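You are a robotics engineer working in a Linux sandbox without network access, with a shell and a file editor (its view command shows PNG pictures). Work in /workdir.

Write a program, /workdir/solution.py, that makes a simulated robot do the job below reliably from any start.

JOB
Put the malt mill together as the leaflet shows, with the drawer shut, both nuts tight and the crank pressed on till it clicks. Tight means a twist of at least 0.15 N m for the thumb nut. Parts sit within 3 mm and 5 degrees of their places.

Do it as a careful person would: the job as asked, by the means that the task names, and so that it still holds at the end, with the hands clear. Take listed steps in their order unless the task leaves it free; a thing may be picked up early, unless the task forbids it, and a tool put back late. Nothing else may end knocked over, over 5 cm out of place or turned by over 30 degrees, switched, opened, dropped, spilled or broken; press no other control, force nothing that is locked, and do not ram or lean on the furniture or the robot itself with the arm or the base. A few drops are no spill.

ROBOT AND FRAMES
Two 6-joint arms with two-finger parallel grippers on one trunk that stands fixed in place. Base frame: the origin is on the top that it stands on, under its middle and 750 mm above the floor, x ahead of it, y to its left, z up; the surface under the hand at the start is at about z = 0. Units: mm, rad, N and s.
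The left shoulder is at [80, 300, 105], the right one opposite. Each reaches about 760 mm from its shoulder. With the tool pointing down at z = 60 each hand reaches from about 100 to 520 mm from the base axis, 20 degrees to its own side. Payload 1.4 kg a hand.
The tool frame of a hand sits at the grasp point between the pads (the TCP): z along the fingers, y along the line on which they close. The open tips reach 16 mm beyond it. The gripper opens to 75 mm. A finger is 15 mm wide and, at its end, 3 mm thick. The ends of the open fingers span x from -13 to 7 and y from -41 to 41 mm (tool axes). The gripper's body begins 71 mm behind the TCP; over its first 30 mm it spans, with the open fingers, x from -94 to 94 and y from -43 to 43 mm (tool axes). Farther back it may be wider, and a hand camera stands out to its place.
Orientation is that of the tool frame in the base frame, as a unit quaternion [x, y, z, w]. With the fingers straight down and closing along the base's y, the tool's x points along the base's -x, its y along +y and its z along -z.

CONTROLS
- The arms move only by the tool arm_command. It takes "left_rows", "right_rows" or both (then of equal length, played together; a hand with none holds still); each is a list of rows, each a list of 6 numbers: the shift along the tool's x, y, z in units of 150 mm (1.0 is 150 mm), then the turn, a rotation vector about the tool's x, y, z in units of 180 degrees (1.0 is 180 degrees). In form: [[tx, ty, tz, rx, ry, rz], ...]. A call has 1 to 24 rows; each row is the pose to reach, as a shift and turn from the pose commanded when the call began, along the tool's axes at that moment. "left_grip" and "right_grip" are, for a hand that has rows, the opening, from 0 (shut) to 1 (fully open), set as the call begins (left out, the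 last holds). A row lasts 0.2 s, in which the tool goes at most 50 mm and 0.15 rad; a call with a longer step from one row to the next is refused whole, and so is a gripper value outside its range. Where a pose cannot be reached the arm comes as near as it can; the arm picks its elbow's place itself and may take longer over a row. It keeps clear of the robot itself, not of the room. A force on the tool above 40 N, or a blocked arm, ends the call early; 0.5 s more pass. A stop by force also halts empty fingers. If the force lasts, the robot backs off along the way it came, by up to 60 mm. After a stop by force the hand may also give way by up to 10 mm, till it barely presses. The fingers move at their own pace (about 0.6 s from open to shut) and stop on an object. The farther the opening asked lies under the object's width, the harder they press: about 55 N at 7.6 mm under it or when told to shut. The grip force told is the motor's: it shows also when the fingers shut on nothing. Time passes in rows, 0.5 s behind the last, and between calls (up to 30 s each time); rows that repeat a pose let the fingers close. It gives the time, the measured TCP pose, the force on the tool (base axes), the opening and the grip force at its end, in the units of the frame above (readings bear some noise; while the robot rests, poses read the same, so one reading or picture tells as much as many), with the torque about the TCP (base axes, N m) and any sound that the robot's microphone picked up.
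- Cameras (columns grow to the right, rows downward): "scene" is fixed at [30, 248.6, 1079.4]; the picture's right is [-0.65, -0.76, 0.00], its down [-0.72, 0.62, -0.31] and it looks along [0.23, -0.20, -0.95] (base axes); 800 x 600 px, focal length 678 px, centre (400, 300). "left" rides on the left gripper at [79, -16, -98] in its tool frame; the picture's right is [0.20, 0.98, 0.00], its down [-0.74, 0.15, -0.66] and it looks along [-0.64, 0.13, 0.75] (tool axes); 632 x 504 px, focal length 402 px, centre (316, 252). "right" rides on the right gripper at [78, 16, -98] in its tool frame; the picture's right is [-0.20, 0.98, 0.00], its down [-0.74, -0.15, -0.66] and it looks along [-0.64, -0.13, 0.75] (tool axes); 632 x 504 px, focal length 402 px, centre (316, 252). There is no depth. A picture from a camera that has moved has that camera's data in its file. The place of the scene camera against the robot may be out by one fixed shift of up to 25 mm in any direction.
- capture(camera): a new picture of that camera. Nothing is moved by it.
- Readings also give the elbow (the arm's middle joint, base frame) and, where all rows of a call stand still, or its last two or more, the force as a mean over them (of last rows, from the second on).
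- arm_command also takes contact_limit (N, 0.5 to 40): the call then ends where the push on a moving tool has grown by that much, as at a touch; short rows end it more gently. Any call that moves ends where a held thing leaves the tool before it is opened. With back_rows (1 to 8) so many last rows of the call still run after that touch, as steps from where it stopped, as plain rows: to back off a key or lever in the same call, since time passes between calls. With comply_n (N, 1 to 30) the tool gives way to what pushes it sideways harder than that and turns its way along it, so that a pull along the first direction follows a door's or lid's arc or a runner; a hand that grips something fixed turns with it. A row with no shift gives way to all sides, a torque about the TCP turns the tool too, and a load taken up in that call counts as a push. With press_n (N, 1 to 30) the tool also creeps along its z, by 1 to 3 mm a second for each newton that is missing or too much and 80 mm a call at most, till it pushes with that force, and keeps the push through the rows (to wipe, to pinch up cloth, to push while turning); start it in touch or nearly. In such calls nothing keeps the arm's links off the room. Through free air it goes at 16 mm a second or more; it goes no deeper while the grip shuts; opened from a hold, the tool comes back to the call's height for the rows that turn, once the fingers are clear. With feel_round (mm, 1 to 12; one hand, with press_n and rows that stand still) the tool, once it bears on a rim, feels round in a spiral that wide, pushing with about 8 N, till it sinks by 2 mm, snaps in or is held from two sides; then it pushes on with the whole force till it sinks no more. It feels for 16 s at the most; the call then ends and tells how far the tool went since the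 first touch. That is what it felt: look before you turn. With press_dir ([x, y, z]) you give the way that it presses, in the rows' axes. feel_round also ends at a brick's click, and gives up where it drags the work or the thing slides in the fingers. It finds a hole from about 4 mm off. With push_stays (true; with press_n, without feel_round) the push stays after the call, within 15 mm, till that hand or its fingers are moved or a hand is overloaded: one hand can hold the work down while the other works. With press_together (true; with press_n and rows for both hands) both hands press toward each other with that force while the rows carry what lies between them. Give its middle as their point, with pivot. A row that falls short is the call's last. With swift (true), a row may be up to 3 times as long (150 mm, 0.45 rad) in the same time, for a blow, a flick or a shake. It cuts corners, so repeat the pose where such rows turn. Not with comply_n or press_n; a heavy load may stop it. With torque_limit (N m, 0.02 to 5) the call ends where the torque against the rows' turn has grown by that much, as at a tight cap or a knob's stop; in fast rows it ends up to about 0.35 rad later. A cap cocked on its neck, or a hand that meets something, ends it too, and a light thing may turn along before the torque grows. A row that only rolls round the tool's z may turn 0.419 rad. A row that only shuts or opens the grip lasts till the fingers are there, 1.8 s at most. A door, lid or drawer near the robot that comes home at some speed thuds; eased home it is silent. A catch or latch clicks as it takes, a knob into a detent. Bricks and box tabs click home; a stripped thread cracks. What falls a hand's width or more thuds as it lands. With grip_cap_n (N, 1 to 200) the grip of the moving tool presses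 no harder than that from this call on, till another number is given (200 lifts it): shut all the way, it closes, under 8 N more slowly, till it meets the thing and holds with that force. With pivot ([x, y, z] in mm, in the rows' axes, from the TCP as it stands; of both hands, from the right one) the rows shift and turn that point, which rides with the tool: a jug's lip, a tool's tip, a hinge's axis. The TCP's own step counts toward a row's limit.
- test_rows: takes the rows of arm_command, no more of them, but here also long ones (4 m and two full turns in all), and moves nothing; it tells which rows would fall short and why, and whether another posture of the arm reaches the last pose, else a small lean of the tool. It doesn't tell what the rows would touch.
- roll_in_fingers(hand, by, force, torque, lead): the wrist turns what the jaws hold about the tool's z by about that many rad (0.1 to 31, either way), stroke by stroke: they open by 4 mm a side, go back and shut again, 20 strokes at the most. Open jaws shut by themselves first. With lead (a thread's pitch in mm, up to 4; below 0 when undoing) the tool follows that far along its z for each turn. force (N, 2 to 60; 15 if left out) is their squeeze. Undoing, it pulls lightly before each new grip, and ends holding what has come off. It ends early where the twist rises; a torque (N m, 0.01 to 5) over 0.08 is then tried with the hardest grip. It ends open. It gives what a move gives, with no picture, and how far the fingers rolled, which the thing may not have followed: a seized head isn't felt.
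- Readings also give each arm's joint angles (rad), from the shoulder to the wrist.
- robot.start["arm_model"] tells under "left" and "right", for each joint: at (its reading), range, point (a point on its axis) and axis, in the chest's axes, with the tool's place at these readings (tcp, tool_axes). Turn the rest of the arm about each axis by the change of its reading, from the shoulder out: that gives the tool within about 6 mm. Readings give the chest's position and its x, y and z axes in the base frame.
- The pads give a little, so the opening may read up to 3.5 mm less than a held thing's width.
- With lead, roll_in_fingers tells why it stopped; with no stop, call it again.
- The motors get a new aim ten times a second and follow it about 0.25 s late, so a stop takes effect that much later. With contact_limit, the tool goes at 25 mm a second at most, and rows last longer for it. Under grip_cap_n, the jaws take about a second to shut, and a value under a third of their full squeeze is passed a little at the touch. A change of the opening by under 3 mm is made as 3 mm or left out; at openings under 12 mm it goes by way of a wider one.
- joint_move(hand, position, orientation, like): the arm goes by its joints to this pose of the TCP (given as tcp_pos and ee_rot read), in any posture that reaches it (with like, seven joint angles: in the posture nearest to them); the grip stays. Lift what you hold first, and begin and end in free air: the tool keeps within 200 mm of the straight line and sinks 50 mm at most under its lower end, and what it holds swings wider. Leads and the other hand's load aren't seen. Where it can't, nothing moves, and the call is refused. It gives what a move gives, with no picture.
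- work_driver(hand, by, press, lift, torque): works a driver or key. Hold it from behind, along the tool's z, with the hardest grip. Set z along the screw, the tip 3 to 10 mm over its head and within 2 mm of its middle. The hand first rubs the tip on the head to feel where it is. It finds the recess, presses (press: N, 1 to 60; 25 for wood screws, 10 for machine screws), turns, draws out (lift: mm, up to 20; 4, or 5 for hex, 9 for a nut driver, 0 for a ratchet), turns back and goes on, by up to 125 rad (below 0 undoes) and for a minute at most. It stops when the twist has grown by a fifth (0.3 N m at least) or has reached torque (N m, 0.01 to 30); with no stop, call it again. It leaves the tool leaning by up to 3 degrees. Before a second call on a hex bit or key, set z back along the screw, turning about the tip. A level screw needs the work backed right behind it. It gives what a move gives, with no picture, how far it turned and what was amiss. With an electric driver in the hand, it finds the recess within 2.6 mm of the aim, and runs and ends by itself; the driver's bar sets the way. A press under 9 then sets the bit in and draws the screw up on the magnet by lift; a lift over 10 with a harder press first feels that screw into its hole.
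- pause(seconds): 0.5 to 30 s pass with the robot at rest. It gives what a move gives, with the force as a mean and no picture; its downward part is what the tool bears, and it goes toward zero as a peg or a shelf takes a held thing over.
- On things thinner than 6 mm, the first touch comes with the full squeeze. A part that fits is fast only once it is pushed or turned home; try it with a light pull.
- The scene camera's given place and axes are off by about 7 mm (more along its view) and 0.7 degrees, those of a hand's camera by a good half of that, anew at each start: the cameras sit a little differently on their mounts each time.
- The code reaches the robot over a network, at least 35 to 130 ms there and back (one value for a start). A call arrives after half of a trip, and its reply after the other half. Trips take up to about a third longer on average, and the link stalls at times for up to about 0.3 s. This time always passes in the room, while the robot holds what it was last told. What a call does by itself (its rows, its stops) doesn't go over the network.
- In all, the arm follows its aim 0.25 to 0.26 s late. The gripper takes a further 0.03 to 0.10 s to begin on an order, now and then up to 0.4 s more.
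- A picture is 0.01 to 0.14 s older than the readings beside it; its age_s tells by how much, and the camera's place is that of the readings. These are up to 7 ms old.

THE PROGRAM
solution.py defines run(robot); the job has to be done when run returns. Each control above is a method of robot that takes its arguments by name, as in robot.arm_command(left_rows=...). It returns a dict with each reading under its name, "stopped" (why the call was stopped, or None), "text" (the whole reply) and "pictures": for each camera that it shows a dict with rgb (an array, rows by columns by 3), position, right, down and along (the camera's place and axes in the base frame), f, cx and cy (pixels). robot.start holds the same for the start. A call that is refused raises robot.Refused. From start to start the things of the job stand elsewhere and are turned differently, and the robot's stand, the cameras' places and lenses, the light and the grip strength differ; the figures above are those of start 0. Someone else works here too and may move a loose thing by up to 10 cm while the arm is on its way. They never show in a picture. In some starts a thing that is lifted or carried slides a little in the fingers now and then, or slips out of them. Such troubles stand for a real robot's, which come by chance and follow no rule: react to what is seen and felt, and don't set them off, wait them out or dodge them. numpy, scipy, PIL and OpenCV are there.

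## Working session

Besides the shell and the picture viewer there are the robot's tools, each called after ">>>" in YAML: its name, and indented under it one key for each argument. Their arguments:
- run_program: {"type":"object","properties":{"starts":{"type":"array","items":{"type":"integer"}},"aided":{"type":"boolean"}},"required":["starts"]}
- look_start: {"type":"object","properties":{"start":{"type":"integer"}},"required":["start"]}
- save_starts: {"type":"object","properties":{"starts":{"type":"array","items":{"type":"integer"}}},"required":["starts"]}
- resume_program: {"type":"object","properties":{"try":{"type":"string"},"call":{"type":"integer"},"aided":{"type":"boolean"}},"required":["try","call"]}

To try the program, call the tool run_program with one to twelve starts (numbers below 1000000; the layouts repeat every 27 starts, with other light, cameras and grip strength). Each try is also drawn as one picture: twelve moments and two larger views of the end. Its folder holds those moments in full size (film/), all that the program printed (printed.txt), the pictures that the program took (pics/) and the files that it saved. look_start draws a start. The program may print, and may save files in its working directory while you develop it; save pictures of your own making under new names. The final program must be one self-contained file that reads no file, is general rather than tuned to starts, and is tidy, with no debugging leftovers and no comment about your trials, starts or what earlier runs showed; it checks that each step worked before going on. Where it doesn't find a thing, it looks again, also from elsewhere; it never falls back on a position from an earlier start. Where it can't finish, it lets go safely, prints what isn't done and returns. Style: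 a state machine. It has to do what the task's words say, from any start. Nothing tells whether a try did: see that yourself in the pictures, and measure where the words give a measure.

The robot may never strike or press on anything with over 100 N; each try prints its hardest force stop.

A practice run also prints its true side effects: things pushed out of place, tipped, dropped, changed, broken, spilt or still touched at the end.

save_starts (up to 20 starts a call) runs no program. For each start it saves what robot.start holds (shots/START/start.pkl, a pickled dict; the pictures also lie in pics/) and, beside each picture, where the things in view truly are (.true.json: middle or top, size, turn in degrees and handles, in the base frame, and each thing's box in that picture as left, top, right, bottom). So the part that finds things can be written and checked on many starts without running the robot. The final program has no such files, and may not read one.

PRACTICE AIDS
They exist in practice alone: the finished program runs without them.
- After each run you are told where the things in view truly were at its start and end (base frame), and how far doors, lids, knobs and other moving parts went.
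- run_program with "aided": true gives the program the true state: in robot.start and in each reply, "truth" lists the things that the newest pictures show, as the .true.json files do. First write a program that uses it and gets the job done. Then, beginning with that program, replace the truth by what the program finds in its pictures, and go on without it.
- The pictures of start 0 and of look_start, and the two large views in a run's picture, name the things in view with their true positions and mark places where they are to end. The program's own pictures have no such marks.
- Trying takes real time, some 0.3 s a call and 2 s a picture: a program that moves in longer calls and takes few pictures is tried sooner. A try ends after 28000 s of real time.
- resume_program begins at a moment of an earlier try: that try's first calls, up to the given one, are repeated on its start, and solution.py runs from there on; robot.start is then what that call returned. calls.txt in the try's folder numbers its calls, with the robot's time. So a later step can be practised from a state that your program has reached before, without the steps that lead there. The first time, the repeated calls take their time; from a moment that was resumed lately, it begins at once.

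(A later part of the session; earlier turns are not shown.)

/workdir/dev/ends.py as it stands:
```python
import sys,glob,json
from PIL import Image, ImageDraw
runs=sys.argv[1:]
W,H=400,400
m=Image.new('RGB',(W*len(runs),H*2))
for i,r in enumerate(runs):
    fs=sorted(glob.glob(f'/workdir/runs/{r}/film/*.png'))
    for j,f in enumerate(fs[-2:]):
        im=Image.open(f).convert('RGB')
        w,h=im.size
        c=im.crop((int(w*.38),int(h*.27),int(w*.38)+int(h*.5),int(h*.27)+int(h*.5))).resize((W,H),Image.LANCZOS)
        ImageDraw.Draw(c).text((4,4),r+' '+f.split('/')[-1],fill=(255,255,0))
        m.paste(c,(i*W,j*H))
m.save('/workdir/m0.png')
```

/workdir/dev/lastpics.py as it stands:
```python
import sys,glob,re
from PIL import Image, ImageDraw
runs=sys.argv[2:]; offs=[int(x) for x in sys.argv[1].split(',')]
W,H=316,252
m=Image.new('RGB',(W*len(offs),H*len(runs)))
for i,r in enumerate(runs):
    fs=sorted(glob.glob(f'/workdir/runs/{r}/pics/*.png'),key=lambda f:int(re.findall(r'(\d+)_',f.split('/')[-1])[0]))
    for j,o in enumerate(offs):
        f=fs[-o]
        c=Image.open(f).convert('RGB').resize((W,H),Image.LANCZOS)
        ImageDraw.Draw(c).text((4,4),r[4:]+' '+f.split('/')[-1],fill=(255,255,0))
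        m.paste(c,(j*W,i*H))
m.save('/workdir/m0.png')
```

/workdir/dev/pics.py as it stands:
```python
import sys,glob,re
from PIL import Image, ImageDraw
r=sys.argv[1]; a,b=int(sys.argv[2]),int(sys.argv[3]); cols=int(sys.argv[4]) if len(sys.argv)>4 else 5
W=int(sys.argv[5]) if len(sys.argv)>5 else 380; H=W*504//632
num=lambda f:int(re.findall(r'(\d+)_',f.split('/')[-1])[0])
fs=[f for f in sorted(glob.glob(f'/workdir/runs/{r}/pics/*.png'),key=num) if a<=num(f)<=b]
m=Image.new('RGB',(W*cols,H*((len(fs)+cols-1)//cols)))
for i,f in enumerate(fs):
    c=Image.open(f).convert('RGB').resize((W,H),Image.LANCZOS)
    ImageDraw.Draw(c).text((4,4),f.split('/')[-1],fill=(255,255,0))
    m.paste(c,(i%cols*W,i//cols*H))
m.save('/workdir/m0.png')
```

View /workdir/m0.png

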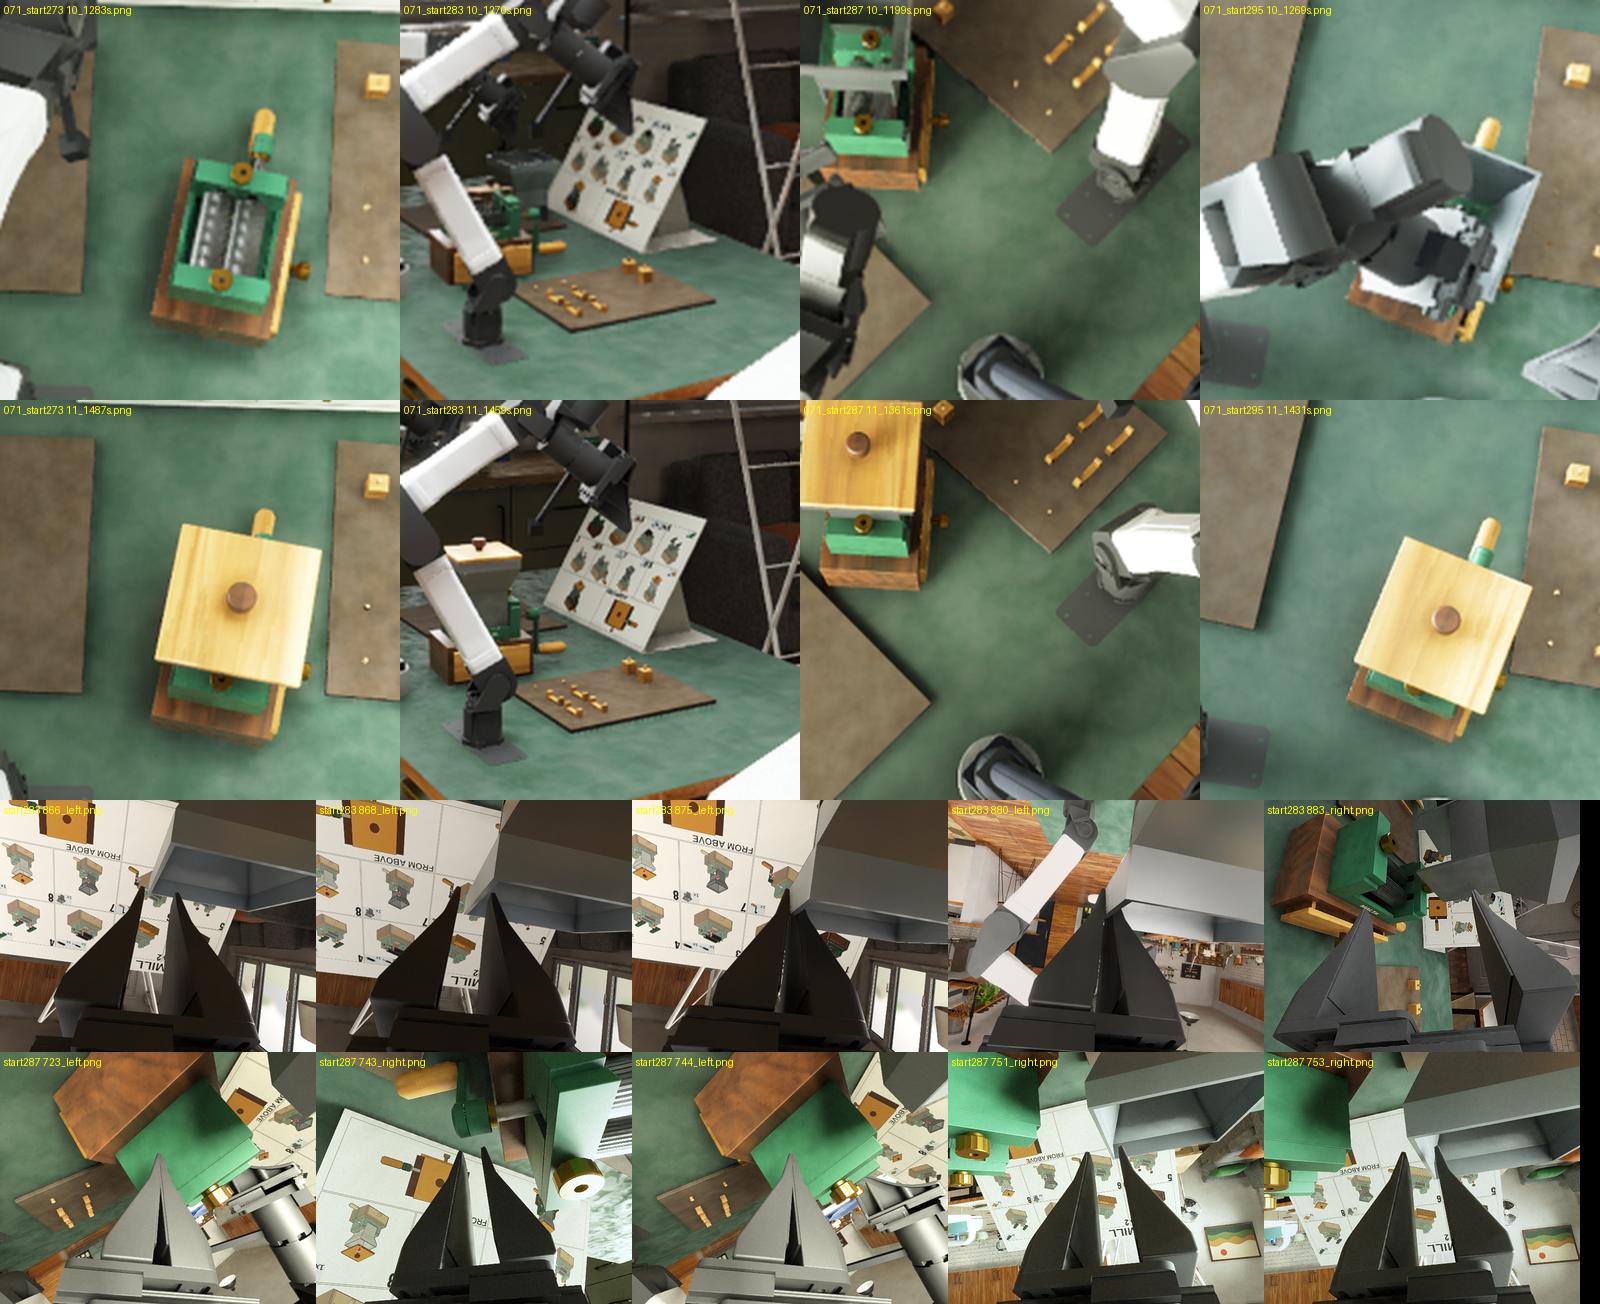

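```bash
cd /workdir; cp solution.py keep/sol_final_c.py; grep -c TRACE solution.py
```

```text
0
```

>>> run_program:
  starts: [305,301,306,311,313]

```text
start 305: the program ran to its end; ended at 2210 s after 1561 calls; force stops 0; side effects: none; picture: runs/072_start305/film.png
truly, at the start (base frame, mm): malt mill frame middle [386.0, -145.0, 77.0], turned 163.0 degrees; short roller middle [265.0, -367.0, 30.0], turned -90.0 degrees; drive roller middle [288.0, -432.0, 30.0], turned -90.0 degrees; bearing cap middle [440.0, -300.0, 28.0], turned -90.0 degrees; bearing cap middle [440.0, -355.0, 28.0], turned -90.0 degrees; mill hopper middle [431.0, 104.0, 80.0], turned -85.0 degrees; hopper lid middle [445.0, 291.0, 36.0], turned 78.0 degrees; grist drawer middle [265.0, 134.0, 36.0], turned -85.0 degrees; thumb nut middle [209.0, -256.0, 16.0], turned -15.0 degrees; thumb nut middle [354.0, -266.0, 16.0], turned 51.0 degrees; mill crank middle [442.0, -444.0, 19.0], turned 0.0 degrees; roller board middle [350.0, -375.0, 20.0], turned -90.0 degrees; hopper board middle [345.0, 171.0, 9.0], turned -85.0 degrees; malt mill leaflet middle [652.0, -153.0, 133.0], turned -90.0 degrees
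truly, at the end (base frame, mm): malt mill frame middle [327.0, -117.0, 77.0], turned -47.0 degrees; bearing cap middle [290.0, -78.0, 130.0], turned -45.0 degrees; mill hopper middle [327.0, -117.0, 160.0], turned 133.0 degrees; hopper lid middle [326.0, -117.0, 243.0], turned 43.0 degrees; grist drawer middle [310.0, -133.0, 38.0], turned -47.0 degrees; thumb nut middle [291.0, -78.0, 154.0], turned 100.0 degrees; mill crank middle [404.0, -223.0, 71.0], turned -145.0 degrees; roller board middle [350.0, -376.0, 20.0], turned -90.0 degrees; hopper board middle [345.0, 171.0, 9.0], turned -85.0 degrees
the drawer: the frame is not where it was
the drawer: the frame is not where it was
the drawer: the frame is not where it was
the crank: the crank slipped out of the fingers
the hopper: the right arm cannot reach along its line
the hopper: the hopper does not go in
the hopper: the hopper does not go in
the hopper: the hopper does not go in
the hopper: the hopper does not go in
the hopper: the hopper does not go in
The mill is put together.

start 301: the program ran to its end; ended at 1610 s after 940 calls; force stops 0; side effects: none; picture: runs/072_start301/film.png
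truly, at the start (base frame, mm): malt mill frame middle [286.0, -31.0, 77.0], turned -97.0 degrees; short roller middle [251.0, -263.0, 30.0], turned -92.0 degrees; drive roller middle [272.0, -328.0, 30.0], turned -92.0 degrees; bearing cap middle [370.0, -248.0, 24.0], turned -107.0 degrees; bearing cap middle [444.0, -167.0, 24.0], turned -94.0 degrees; mill hopper middle [434.0, 213.0, 80.0], turned -81.0 degrees; hopper lid middle [417.0, 433.0, 31.0], turned -166.0 degrees; grist drawer middle [266.0, 233.0, 36.0], turned -81.0 degrees; thumb nut middle [454.0, -214.0, 16.0], turned 73.0 degrees; thumb nut middle [332.0, -180.0, 16.0], turned -139.0 degrees; mill crank middle [424.0, -346.0, 19.0], turned -2.0 degrees; hopper board middle [343.0, 275.0, 9.0], turned -81.0 degrees; roller board middle [336.0, -273.0, 20.0], turned -92.0 degrees; malt mill leaflet middle [651.0, 11.0, 133.0], turned -88.0 degrees
truly, at the end (base frame, mm): malt mill frame middle [234.0, -14.0, 77.0], turned -18.0 degrees; bearing cap middle [184.0, 2.0, 130.0], turned -18.0 degrees; bearing cap middle [285.0, -30.0, 130.0], turned -18.0 degrees; mill hopper middle [234.0, -14.0, 160.0], turned 162.0 degrees; hopper lid middle [233.0, -15.0, 243.0], turned 72.0 degrees; grist drawer middle [226.0, -35.0, 38.0], turned -18.0 degrees; thumb nut middle [184.0, 2.0, 154.0], turned -105.0 degrees; mill crank middle [353.0, -69.0, 71.0], turned -109.0 degrees; hopper board middle [343.0, 275.0, 9.0], turned -81.0 degrees; roller board middle [336.0, -273.0, 20.0], turned -92.0 degrees
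a thumb nut: the nut 1 slipped out of the fingers
The mill is put together.

start 306: the program ran to its end; ended at 1718 s after 1012 calls; force stops 0; side effects: none; picture: runs/072_start306/film.png
truly, at the start (base frame, mm): malt mill frame middle [421.0, 24.0, 77.0], turned 174.0 degrees; short roller middle [264.0, -257.0, 30.0], turned -85.0 degrees; drive roller middle [293.0, -320.0, 30.0], turned -85.0 degrees; bearing cap middle [345.0, -150.0, 24.0], turned -149.0 degrees; bearing cap middle [470.0, -163.0, 24.0], turned 53.0 degrees; mill hopper middle [446.0, 187.0, 80.0], turned -89.0 degrees; hopper lid middle [488.0, 341.0, 36.0], turned -91.0 degrees; grist drawer middle [266.0, 270.0, 36.0], turned 151.0 degrees; thumb nut middle [239.0, -214.0, 16.0], turned 27.0 degrees; thumb nut middle [274.0, -162.0, 16.0], turned 20.0 degrees; mill crank middle [447.0, -317.0, 19.0], turned 5.0 degrees; roller board middle [349.0, -257.0, 20.0], turned -85.0 degrees; hopper board middle [364.0, 262.0, 9.0], turned -90.0 degrees; malt mill leaflet middle [645.0, 15.0, 133.0], turned -93.0 degrees
truly, at the end (base frame, mm): malt mill frame middle [214.0, 3.0, 77.0], turned -9.0 degrees; bearing cap middle [163.0, 12.0, 130.0], turned -9.0 degrees; hopper lid middle [214.0, 3.0, 243.0], turned 171.0 degrees; grist drawer middle [211.0, -19.0, 38.0], turned -9.0 degrees; thumb nut middle [162.0, 12.0, 154.0], turned -1.0 degrees; mill crank middle [340.0, -34.0, 71.0], turned 82.0 degrees; hopper board middle [364.0, 262.0, 9.0], turned -90.0 degrees; roller board middle [349.0, -257.0, 20.0], turned -85.0 degrees
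a thumb nut: the nut 2 is not where it was
The mill is put together.

start 311: the program ran to its end; ended at 1612 s after 933 calls; force stops 0; side effects: none; picture: runs/072_start311/film.png
truly, at the start (base frame, mm): malt mill frame middle [410.0, -7.0, 77.0], turned -57.0 degrees; short roller middle [265.0, -267.0, 30.0], turned -90.0 degrees; drive roller middle [288.0, -332.0, 30.0], turned -90.0 degrees; bearing cap middle [380.0, -204.0, 24.0], turned -116.0 degrees; bearing cap middle [511.0, -262.0, 20.0], turned -104.0 degrees; mill hopper middle [440.0, 200.0, 80.0], turned -87.0 degrees; hopper lid middle [514.0, 389.0, 30.0], turned -150.0 degrees; grist drawer middle [264.0, 222.0, 36.0], turned 157.0 degrees; thumb nut middle [216.0, -220.0, 16.0], turned -4.0 degrees; thumb nut middle [253.0, -190.0, 16.0], turned 26.0 degrees; mill crank middle [442.0, -344.0, 19.0], turned 0.0 degrees; roller board middle [350.0, -275.0, 20.0], turned -90.0 degrees; hopper board middle [356.0, 271.0, 9.0], turned -87.0 degrees; malt mill leaflet middle [637.0, 6.0, 133.0], turned -93.0 degrees
truly, at the end (base frame, mm): malt mill frame middle [229.0, -17.0, 77.0], turned -22.0 degrees; bearing cap middle [179.0, 3.0, 130.0], turned -22.0 degrees; bearing cap middle [278.0, -36.0, 130.0], turned -22.0 degrees; mill hopper middle [229.0, -17.0, 160.0], turned 159.0 degrees; hopper lid middle [229.0, -18.0, 243.0], turned 159.0 degrees; grist drawer middle [220.0, -40.0, 38.0], turned -23.0 degrees; thumb nut middle [179.0, 3.0, 154.0], turned 7.0 degrees; mill crank middle [344.0, -81.0, 71.0], turned 70.0 degrees; hopper board middle [356.0, 271.0, 9.0], turned -87.0 degrees; roller board middle [350.0, -275.0, 20.0], turned -90.0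 degrees
the drawer: the frame is not where it was
the drawer: the frame is not where it was
a thumb nut: the nut 1 is not where it was
the hopper: the hopper is not where it was
The mill is put together.

start 313: the program ran to its end; ended at 1694 s after 973 calls; force stops 0; side effects: none; picture: runs/072_start313/film.png
truly, at the start (base frame, mm): malt mill frame middle [300.0, -15.0, 77.0], turned 99.0 degrees; short roller middle [263.0, -266.0, 30.0], turned -97.0 degrees; drive roller middle [278.0, -333.0, 30.0], turned -97.0 degrees; bearing cap middle [399.0, -194.0, 24.0], turned -82.0 degrees; bearing cap middle [439.0, -275.0, 28.0], turned -97.0 degrees; mill hopper middle [439.0, 182.0, 80.0], turned -92.0 degrees; hopper lid middle [498.0, 363.0, 34.0], turned 63.0 degrees; grist drawer middle [270.0, 255.0, 36.0], turned 11.0 degrees; thumb nut middle [239.0, -136.0, 10.0], turned -4.0 degrees; thumb nut middle [288.0, -180.0, 16.0], turned -37.0 degrees; mill crank middle [429.0, -363.0, 19.0], turned -7.0 degrees; roller board middle [347.0, -284.0, 20.0], turned -97.0 degrees; hopper board middle [361.0, 260.0, 9.0], turned -92.0 degrees; malt mill leaflet middle [649.0, 31.0, 133.0], turned -88.0 degrees
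truly, at the end (base frame, mm): malt mill frame middle [229.0, -6.0, 77.0], turned -20.0 degrees; bearing cap middle [178.0, 12.0, 130.0], turned -20.0 degrees; bearing cap middle [280.0, -24.0, 130.0], turned -20.0 degrees; mill hopper middle [229.0, -6.0, 160.0], turned 161.0 degrees; hopper lid middle [228.0, -6.0, 243.0], turned -19.0 degrees; grist drawer middle [220.0, -27.0, 38.0], turned -20.0 degrees; thumb nut middle [179.0, 12.0, 154.0], turned -9.0 degrees; hopper board middle [361.0, 260.0, 9.0], turned -92.0 degrees; roller board middle [347.0, -284.0, 20.0], turned -97.0 degrees
a thumb nut: the nut 1 is not where it was
The mill is put together.
```

>>> run_program:
  starts: [317,319,320,323,336]

```text
start 317: the program ran to its end; ended at 1439 s after 886 calls; force stops 0; side effects: none; picture: runs/073_start317/film.png
truly, at the start (base frame, mm): malt mill frame middle [297.0, -18.0, 77.0], turned -130.0 degrees; short roller middle [214.0, -268.0, 30.0], turned -91.0 degrees; drive roller middle [236.0, -333.0, 30.0], turned -91.0 degrees; bearing cap middle [431.0, -167.0, 20.0], turned -1.0 degrees; bearing cap middle [389.0, -258.0, 28.0], turned -91.0 degrees; mill hopper middle [382.0, 223.0, 80.0], turned -86.0 degrees; hopper lid middle [365.0, 400.0, 36.0], turned 88.0 degrees; grist drawer middle [214.0, 194.0, 36.0], turned 15.0 degrees; thumb nut middle [176.0, -141.0, 10.0], turned 4.0 degrees; thumb nut middle [304.0, -179.0, 16.0], turned 53.0 degrees; mill crank middle [389.0, -347.0, 19.0], turned -1.0 degrees; hopper board middle [297.0, 292.0, 9.0], turned -86.0 degrees; roller board middle [299.0, -277.0, 20.0], turned -91.0 degrees; malt mill leaflet middle [588.0, 45.0, 133.0], turned -90.0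 degrees
truly, at the end (base frame, mm): malt mill frame middle [238.0, -8.0, 77.0], turned -26.0 degrees; bearing cap middle [190.0, 15.0, 130.0], turned -26.0 degrees; mill hopper middle [238.0, -9.0, 160.0], turned 154.0 degrees; hopper lid middle [237.0, -9.0, 243.0], turned -26.0 degrees; grist drawer middle [227.0, -29.0, 38.0], turned -26.0 degrees; thumb nut middle [190.0, 15.0, 154.0], turned -173.0 degrees; mill crank middle [348.0, -80.0, 71.0], turned -177.0 degrees; hopper board middle [297.0, 292.0, 9.0], turned -86.0 degrees; roller board middle [299.0, -277.0, 20.0], turned -91.0 degrees
The mill is put together.

start 319: the program ran to its end; ended at 1523 s after 896 calls; force stops 0; side effects: none; picture: runs/073_start319/film.png
truly, at the start (base frame, mm): malt mill frame middle [383.0, 87.0, 77.0], turned -42.0 degrees; short roller middle [257.0, -177.0, 30.0], turned -90.0 degrees; drive roller middle [279.0, -242.0, 30.0], turned -90.0 degrees; bearing cap middle [422.0, -75.0, 25.0], turned 45.0 degrees; bearing cap middle [432.0, -165.0, 28.0], turned -90.0 degrees; mill hopper middle [438.0, 289.0, 80.0], turned 18.0 degrees; hopper lid middle [454.0, 503.0, 36.0], turned 25.0 degrees; grist drawer middle [254.0, 418.0, 36.0], turned -101.0 degrees; thumb nut middle [238.0, -43.0, 10.0], turned 176.0 degrees; thumb nut middle [339.0, -111.0, 16.0], turned -62.0 degrees; mill crank middle [433.0, -254.0, 19.0], turned 0.0 degrees; hopper board middle [344.0, 389.0, 9.0], turned -90.0 degrees; roller board middle [342.0, -184.0, 20.0], turned -90.0 degrees; malt mill leaflet middle [658.0, 116.0, 133.0], turned -90.0 degrees
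truly, at the end (base frame, mm): malt mill frame middle [219.0, 66.0, 77.0], turned -15.0 degrees; bearing cap middle [269.0, 52.0, 130.0], turned -15.0 degrees; bearing cap middle [166.0, 79.0, 130.0], turned -15.0 degrees; mill hopper middle [218.0, 66.0, 160.0], turned -14.0 degrees; hopper lid middle [218.0, 66.0, 243.0], turned -104.0 degrees; grist drawer middle [212.0, 44.0, 38.0], turned -15.0 degrees; thumb nut middle [167.0, 79.0, 154.0], turned -63.0 degrees; mill crank middle [341.0, 17.0, 71.0], turned -107.0 degrees; hopper board middle [344.0, 389.0, 9.0], turned -90.0 degrees; roller board middle [341.0, -184.0, 20.0], turned -90.0 degrees
a bearing cap: the cap 1 has to be taken another way
The mill is put together.

start 320: the program ran to its end; ended at 1648 s after 909 calls; force stops 0; side effects: none; picture: runs/073_start320/film.png
truly, at the start (base frame, mm): malt mill frame middle [297.0, 71.0, 77.0], turned -143.0 degrees; short roller middle [216.0, -173.0, 30.0], turned -89.0 degrees; drive roller middle [240.0, -238.0, 30.0], turned -89.0 degrees; bearing cap middle [385.0, -86.0, 27.0], turned 89.0 degrees; bearing cap middle [391.0, -159.0, 28.0], turned -89.0 degrees; mill hopper middle [388.0, 316.0, 80.0], turned -82.0 degrees; hopper lid middle [372.0, 547.0, 31.0], turned 52.0 degrees; grist drawer middle [218.0, 308.0, 36.0], turned -168.0 degrees; thumb nut middle [315.0, -172.0, 16.0], turned 164.0 degrees; thumb nut middle [269.0, -105.0, 16.0], turned -109.0 degrees; mill crank middle [393.0, -248.0, 19.0], turned 1.0 degrees; hopper board middle [299.0, 380.0, 9.0], turned -82.0 degrees; roller board middle [301.0, -180.0, 20.0], turned -89.0 degrees; malt mill leaflet middle [590.0, 91.0, 133.0],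 turned -87.0 degrees
truly, at the end (base frame, mm): malt mill frame middle [210.0, 61.0, 77.0], turned -12.0 degrees; bearing cap middle [262.0, 50.0, 130.0], turned 168.0 degrees; bearing cap middle [158.0, 72.0, 130.0], turned -12.0 degrees; mill hopper middle [211.0, 61.0, 160.0], turned 168.0 degrees; hopper lid middle [210.0, 61.0, 243.0], turned -102.0 degrees; grist drawer middle [205.0, 39.0, 38.0], turned -12.0 degrees; thumb nut middle [158.0, 72.0, 154.0], turned -124.0 degrees; mill crank middle [335.0, 19.0, 71.0], turned 79.0 degrees; hopper board middle [299.0, 380.0, 9.0], turned -82.0 degrees; roller board middle [301.0, -180.0, 20.0], turned -89.0 degrees
a bearing cap: the cap 2 is not where it was
The mill is put together.

start 323: the program ran to its end; ended at 1547 s after 923 calls; force stops 0; side effects: none; picture: runs/073_start323/film.png
truly, at the start (base frame, mm): malt mill frame middle [293.0, -3.0, 77.0], turned 92.0 degrees; short roller middle [265.0, -267.0, 30.0], turned -90.0 degrees; drive roller middle [288.0, -332.0, 30.0], turned -90.0 degrees; bearing cap middle [438.0, -160.0, 24.0], turned 79.0 degrees; bearing cap middle [440.0, -255.0, 28.0], turned -90.0 degrees; mill hopper middle [432.0, 195.0, 80.0], turned -96.0 degrees; hopper lid middle [443.0, 436.0, 31.0], turned 95.0 degrees; grist drawer middle [244.0, 238.0, 36.0], turned -84.0 degrees; thumb nut middle [189.0, -154.0, 8.0], turned -166.0 degrees; thumb nut middle [268.0, -199.0, 16.0], turned -114.0 degrees; mill crank middle [442.0, -344.0, 19.0], turned 0.0 degrees; roller board middle [350.0, -275.0, 20.0], turned -90.0 degrees; hopper board middle [323.0, 276.0, 9.0], turned -84.0 degrees; malt mill leaflet middle [623.0, 2.0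, 133.0], turned -90.0 degrees
truly, at the end (base frame, mm): malt mill frame middle [212.0, -20.0, 77.0], turned -20.0 degrees; bearing cap middle [161.0, -2.0, 130.0], turned 160.0 degrees; mill hopper middle [211.0, -20.0, 160.0], turned 160.0 degrees; hopper lid middle [211.0, -20.0, 243.0], turned -20.0 degrees; grist drawer middle [203.0, -41.0, 38.0], turned -20.0 degrees; thumb nut middle [162.0, -1.0, 154.0], turned -57.0 degrees; mill crank middle [328.0, -80.0, 71.0], turned 71.0 degrees; roller board middle [350.0, -275.0, 20.0], turned -90.0 degrees; hopper board middle [323.0, 276.0, 9.0], turned -84.0 degrees
the drawer: the frame does not slide as it should
The mill is put together.

start 336: the program ran to its end; ended at 1467 s after 711 calls; force stops 0; side effects: none; picture: runs/073_start336/film.png
truly, at the start (base frame, mm): malt mill frame middle [268.0, -46.0, 77.0], turned -153.0 degrees; short roller middle [216.0, -313.0, 30.0], turned -91.0 degrees; drive roller middle [239.0, -379.0, 30.0], turned -91.0 degrees; bearing cap middle [396.0, -215.0, 24.0], turned 46.0 degrees; bearing cap middle [221.0, -505.0, 16.0], turned -107.0 degrees; mill hopper middle [359.0, 151.0, 80.0], turned -95.0 degrees; hopper lid middle [374.0, 305.0, 36.0], turned -95.0 degrees; grist drawer middle [201.0, 212.0, 36.0], turned -95.0 degrees; thumb nut middle [142.0, -230.0, 9.0], turned 4.0 degrees; thumb nut middle [288.0, -219.0, 16.0], turned -34.0 degrees; mill crank middle [392.0, -392.0, 19.0], turned -1.0 degrees; roller board middle [301.0, -322.0, 20.0], turned -91.0 degrees; hopper board middle [287.0, 233.0, 9.0], turned -95.0 degrees; malt mill leaflet middle [587.0, -73.0, 133.0], turned -93.0 degrees
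truly, at the end (base frame, mm): malt mill frame middle [278.0, -51.0, 77.0], turned -35.0 degrees; short roller middle [287.0, -38.0, 108.0], turned 55.0 degrees; drive roller middle [288.0, -78.0, 108.0], turned -125.0 degrees; bearing cap middle [321.0, -81.0, 130.0], turned -35.0 degrees; hopper lid middle [374.0, 305.0, 36.0], turned -95.0 degrees; thumb nut middle [108.0, -242.0, 8.0], turned 27.0 degrees; mill crank middle [392.0, -392.0, 19.0], turned -1.0 degrees; roller board middle [301.0, -322.0, 20.0], turned -91.0 degrees; hopper board middle [287.0, 233.0, 9.0], turned -95.0 degrees
a thumb nut: the nut 2 has to be taken another way
a thumb nut: the nut 2 cannot be taken where it lies
a thumb nut: the nut 2 cannot be taken where it lies
a thumb nut: the nut 2 cannot be taken where it lies
a thumb nut: no hand can get at the nut 2
a thumb nut: the nut 2 cannot be taken where it lies
a thumb nut: no hand can get at the nut 2
a thumb nut: the nut 2 cannot be taken where it lies
a thumb nut: no hand can get at the nut 2
Not done: a thumb nut, the crank, the hopper, the lid.
```

```bash
cd /workdir; md5sum solution.py keep/sol_final_c.py runs/072_start305/solution.py runs/073_start336/solution.py; python3 dev/ends.py 072_start305 072_start301 072_start306 072_start311 072_start313; cp m0.png m1.png; python3 dev/ends.py 073_start317 073_start319 073_start320 073_start323 073_start336; python3 -c "
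from PIL import Image
a=Image.open('/workdir/m1.png');b=Image.open('/workdir/m0.png')
m=Image.new('RGB',(a.width,a.height+b.height));m.paste(a,(0,0));m.paste(b,(0,a.height));m.save('/workdir/m2.png')"; python3 dev/pics.py 073_start336 440 800 12 165; cp m0.png m3.png; python3 dev/pics.py 072_start305 960 1250 12 165; cp m0.png m4.png
```

```text
6f03b00c1b8c40d61831d451c1dee0f7  solution.py
6f03b00c1b8c40d61831d451c1dee0f7  keep/sol_final_c.py
6f03b00c1b8c40d61831d451c1dee0f7  runs/072_start305/solution.py
6f03b00c1b8c40d61831d451c1dee0f7  runs/073_start336/solution.py
```

View /workdir/m2.png

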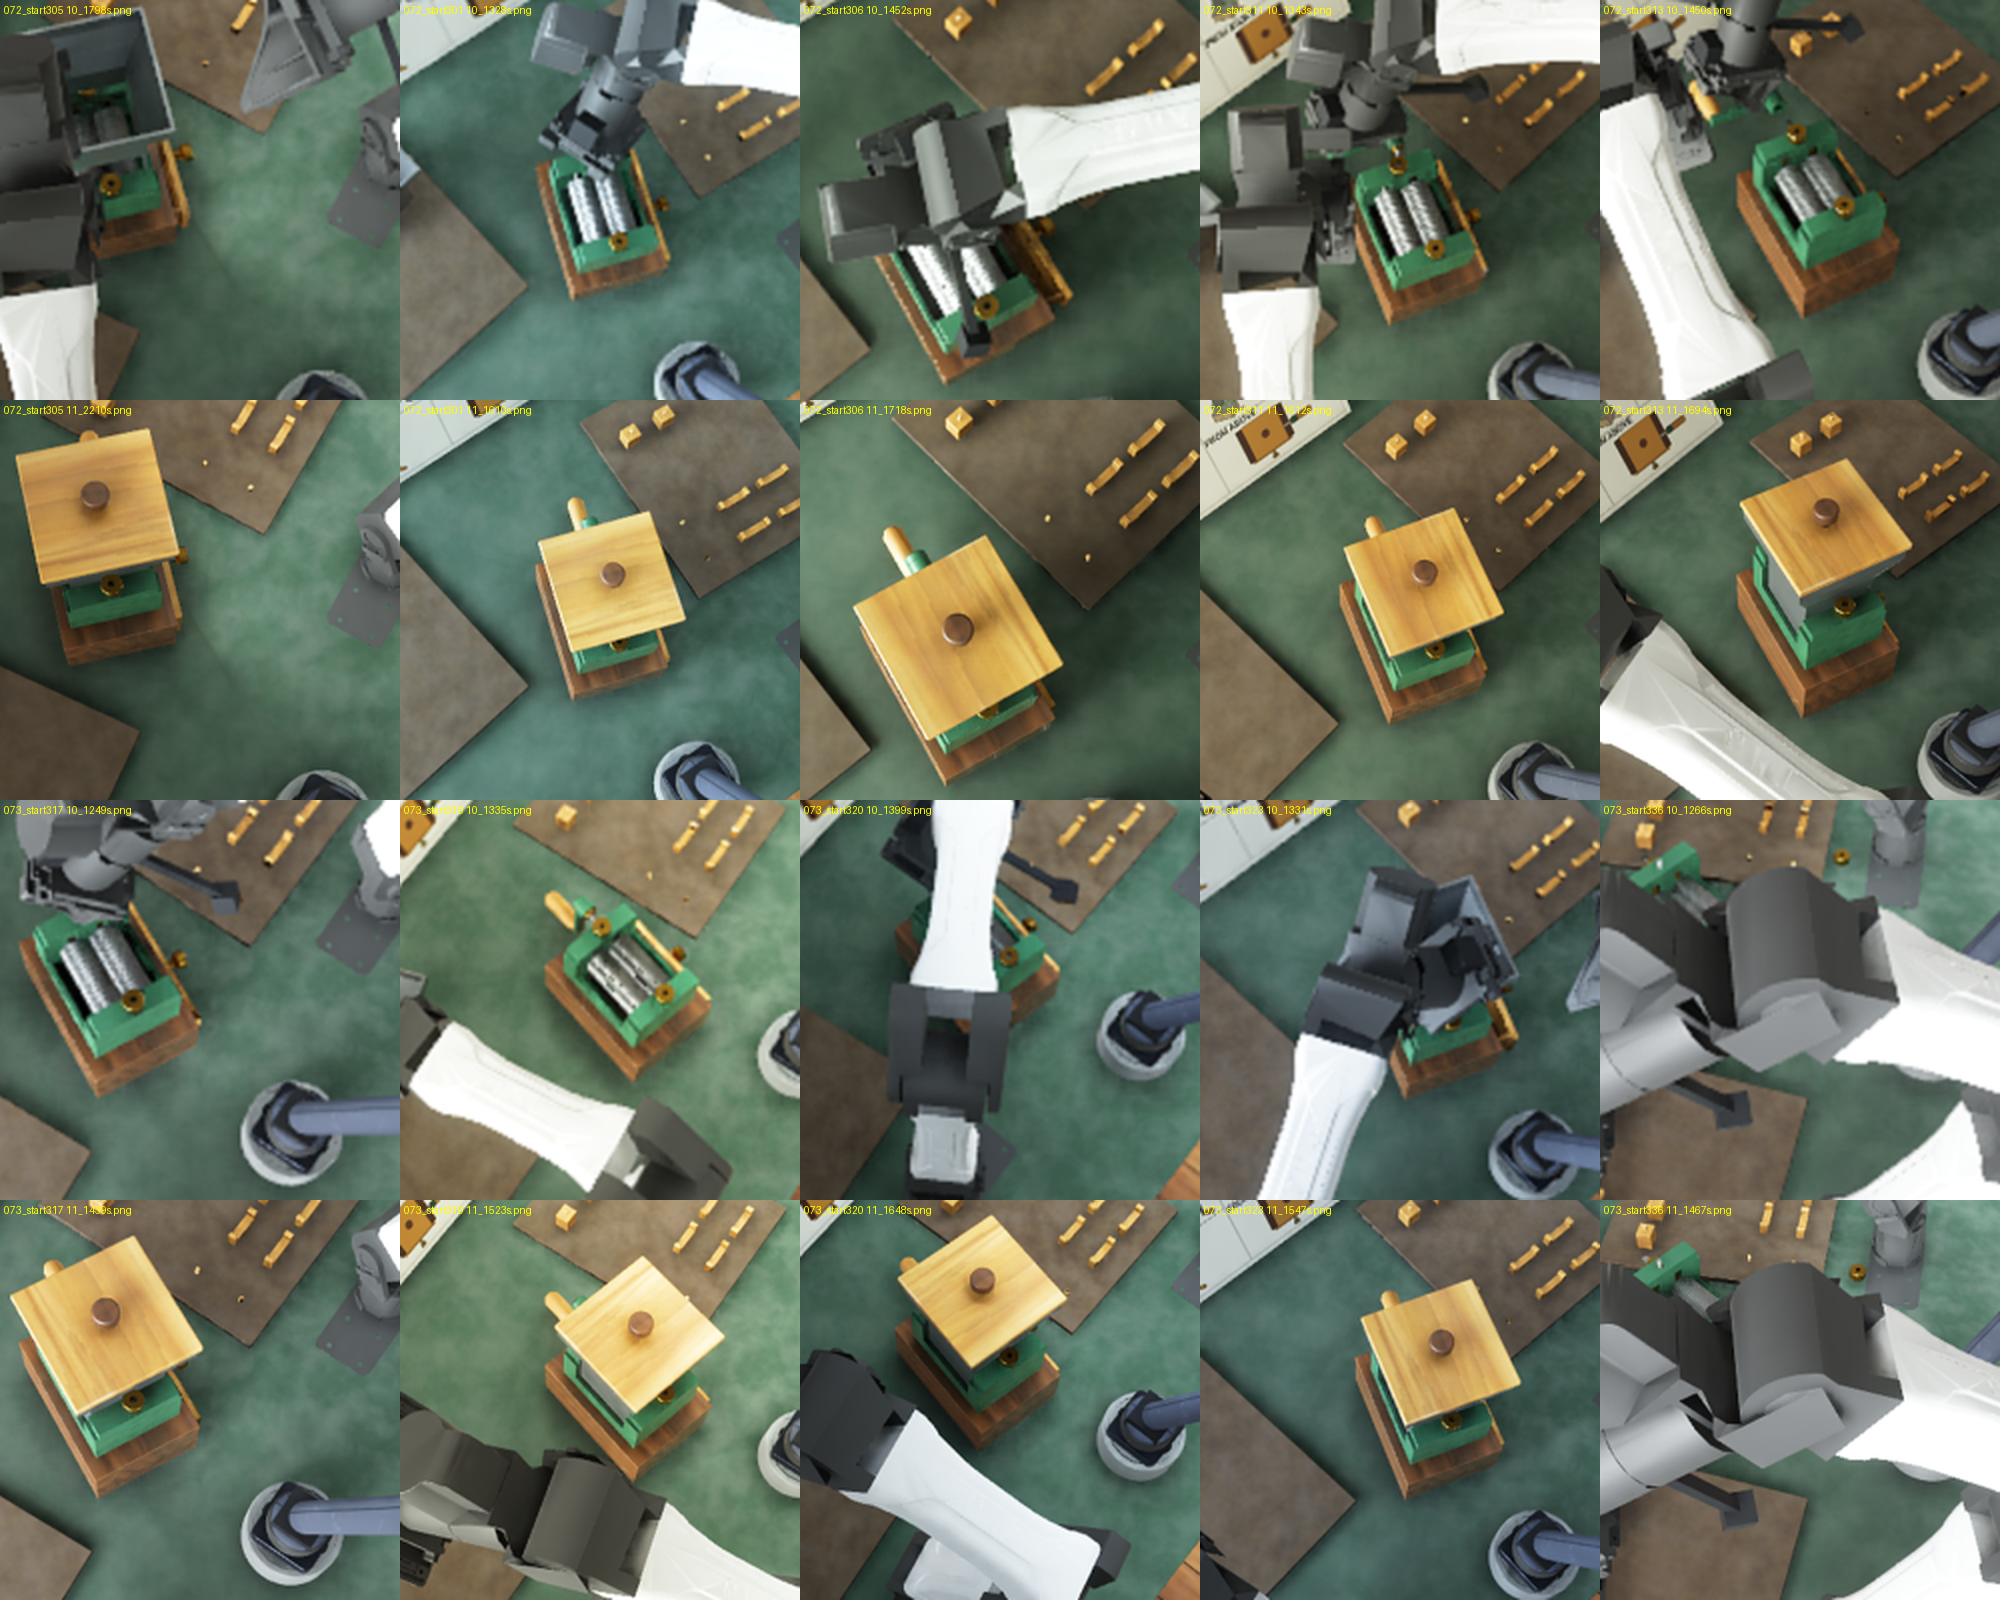

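View /workdir/m3.png

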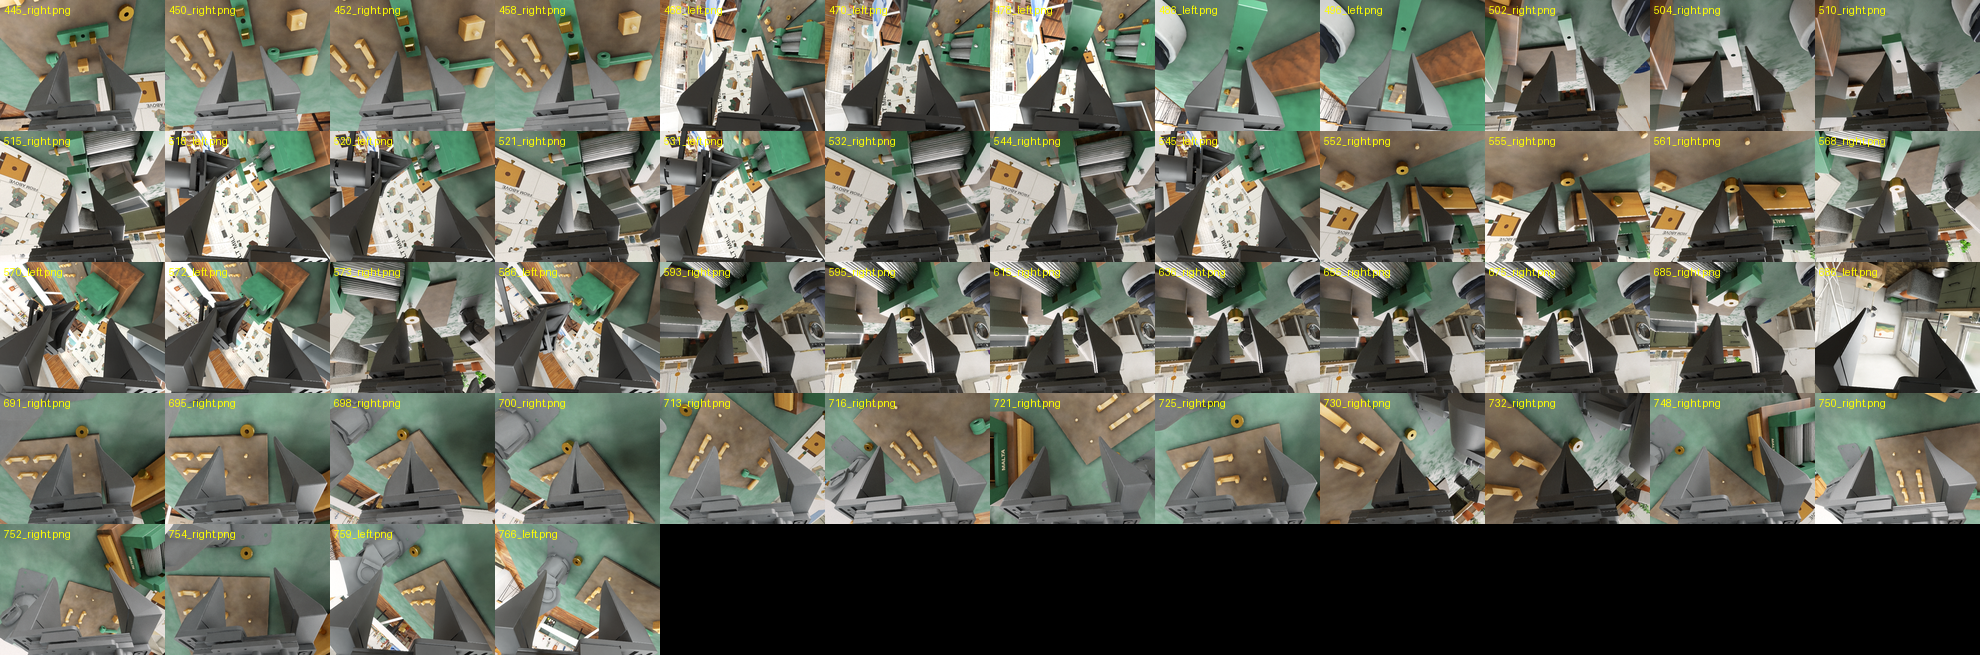

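View /workdir/m4.png

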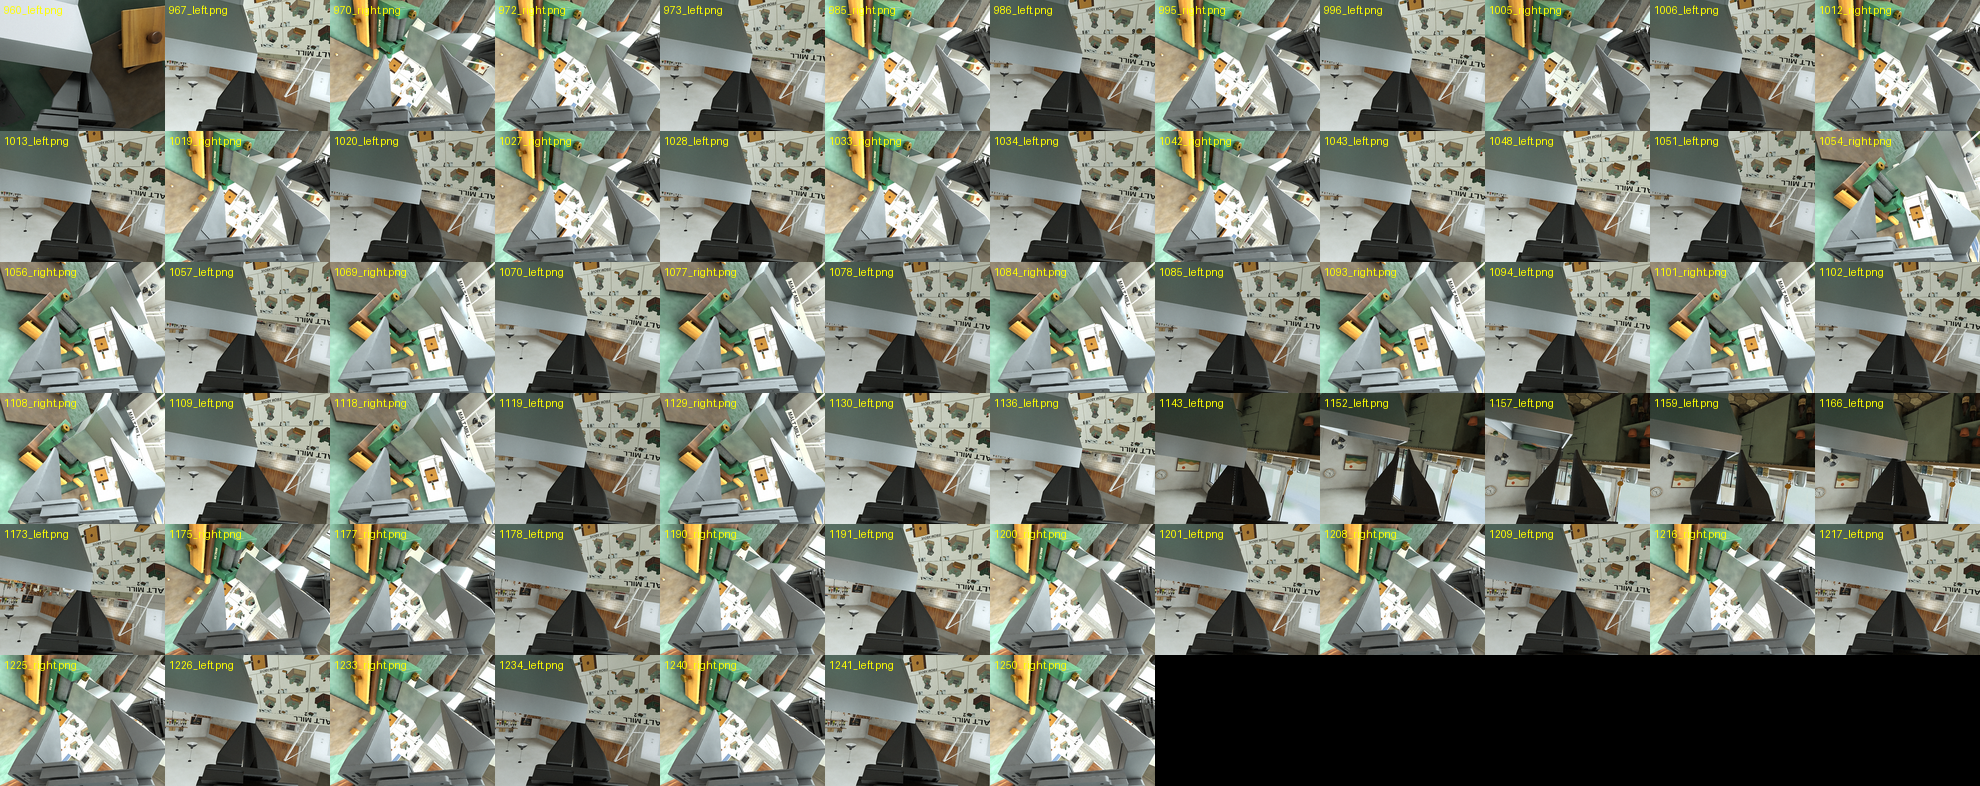

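```bash
cd /workdir && md5sum solution.py keep/sol_final_c.py && python3 -m py_compile solution.py && echo compiled; python3 dev/lastpics.py 30,28,26,24,22 072_start313; ls -d */072_start313 2>/dev/null; d=$(ls -d */072_start313 | head -1); tail -n 40 $d/printed.txt; grep -n -i "click" $d/calls.txt | tail
```

```text
6f03b00c1b8c40d61831d451c1dee0f7  solution.py
6f03b00c1b8c40d61831d451c1dee0f7  keep/sol_final_c.py
compiled
runs/072_start313
a thumb nut: the nut 1 is not where it was
The mill is put together.
```

View /workdir/m0.png

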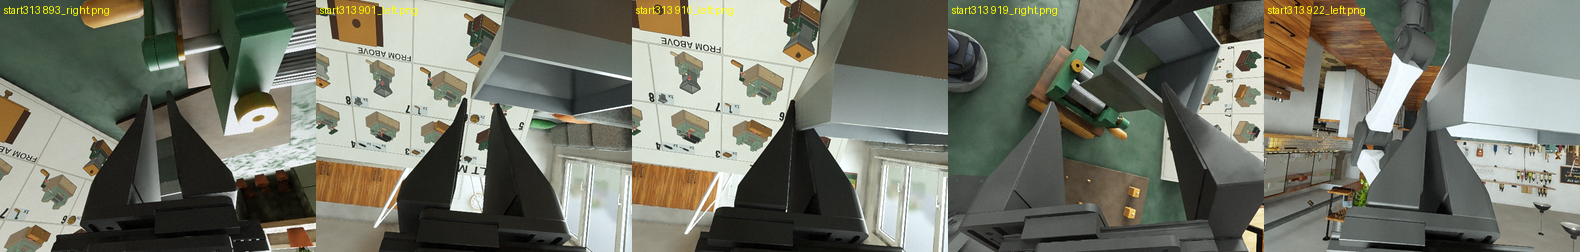

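```bash
cd /workdir && ls runs/072_start313 runs/072_start313/film; ls runs/072_start313/pics | tail -n 30; tail -n 8 runs/072_start313/calls.txt | cut -c1-250
```

```text
runs/072_start313:
calls.txt
film
film.png
pics
printed.txt
solution.py

runs/072_start313/film:
00_0s.png
01_47s.png
02_85s.png
03_179s.png
04_282s.png
05_398s.png
06_617s.png
07_801s.png
08_991s.png
09_1234s.png
10_1450s.png
11_1694s.png
921_right.json
921_right.png
922_left.json
922_left.png
950_left.json
950_left.png
951_right.json
951_right.png
958_left.json
958_left.png
961_left.json
961_left.png
967_left.json
967_left.png
974_left.json
974_left.png
976_right.json
976_right.png
978_right.json
978_right.png
979_left.json
979_left.png
991_left.json
991_left.png
992_right.json
992_right.png
993_left.json
993_left.png
994_right.json
994_right.png
966 1684.4 s arm_command
967 1685.4 s arm_command
968 1687.5 s arm_command
969 1689.0 s arm_command
970 1689.1 s capture
971 1689.5 s capture
972 1691.1 s arm_command
973 1694.3 s arm_command
```

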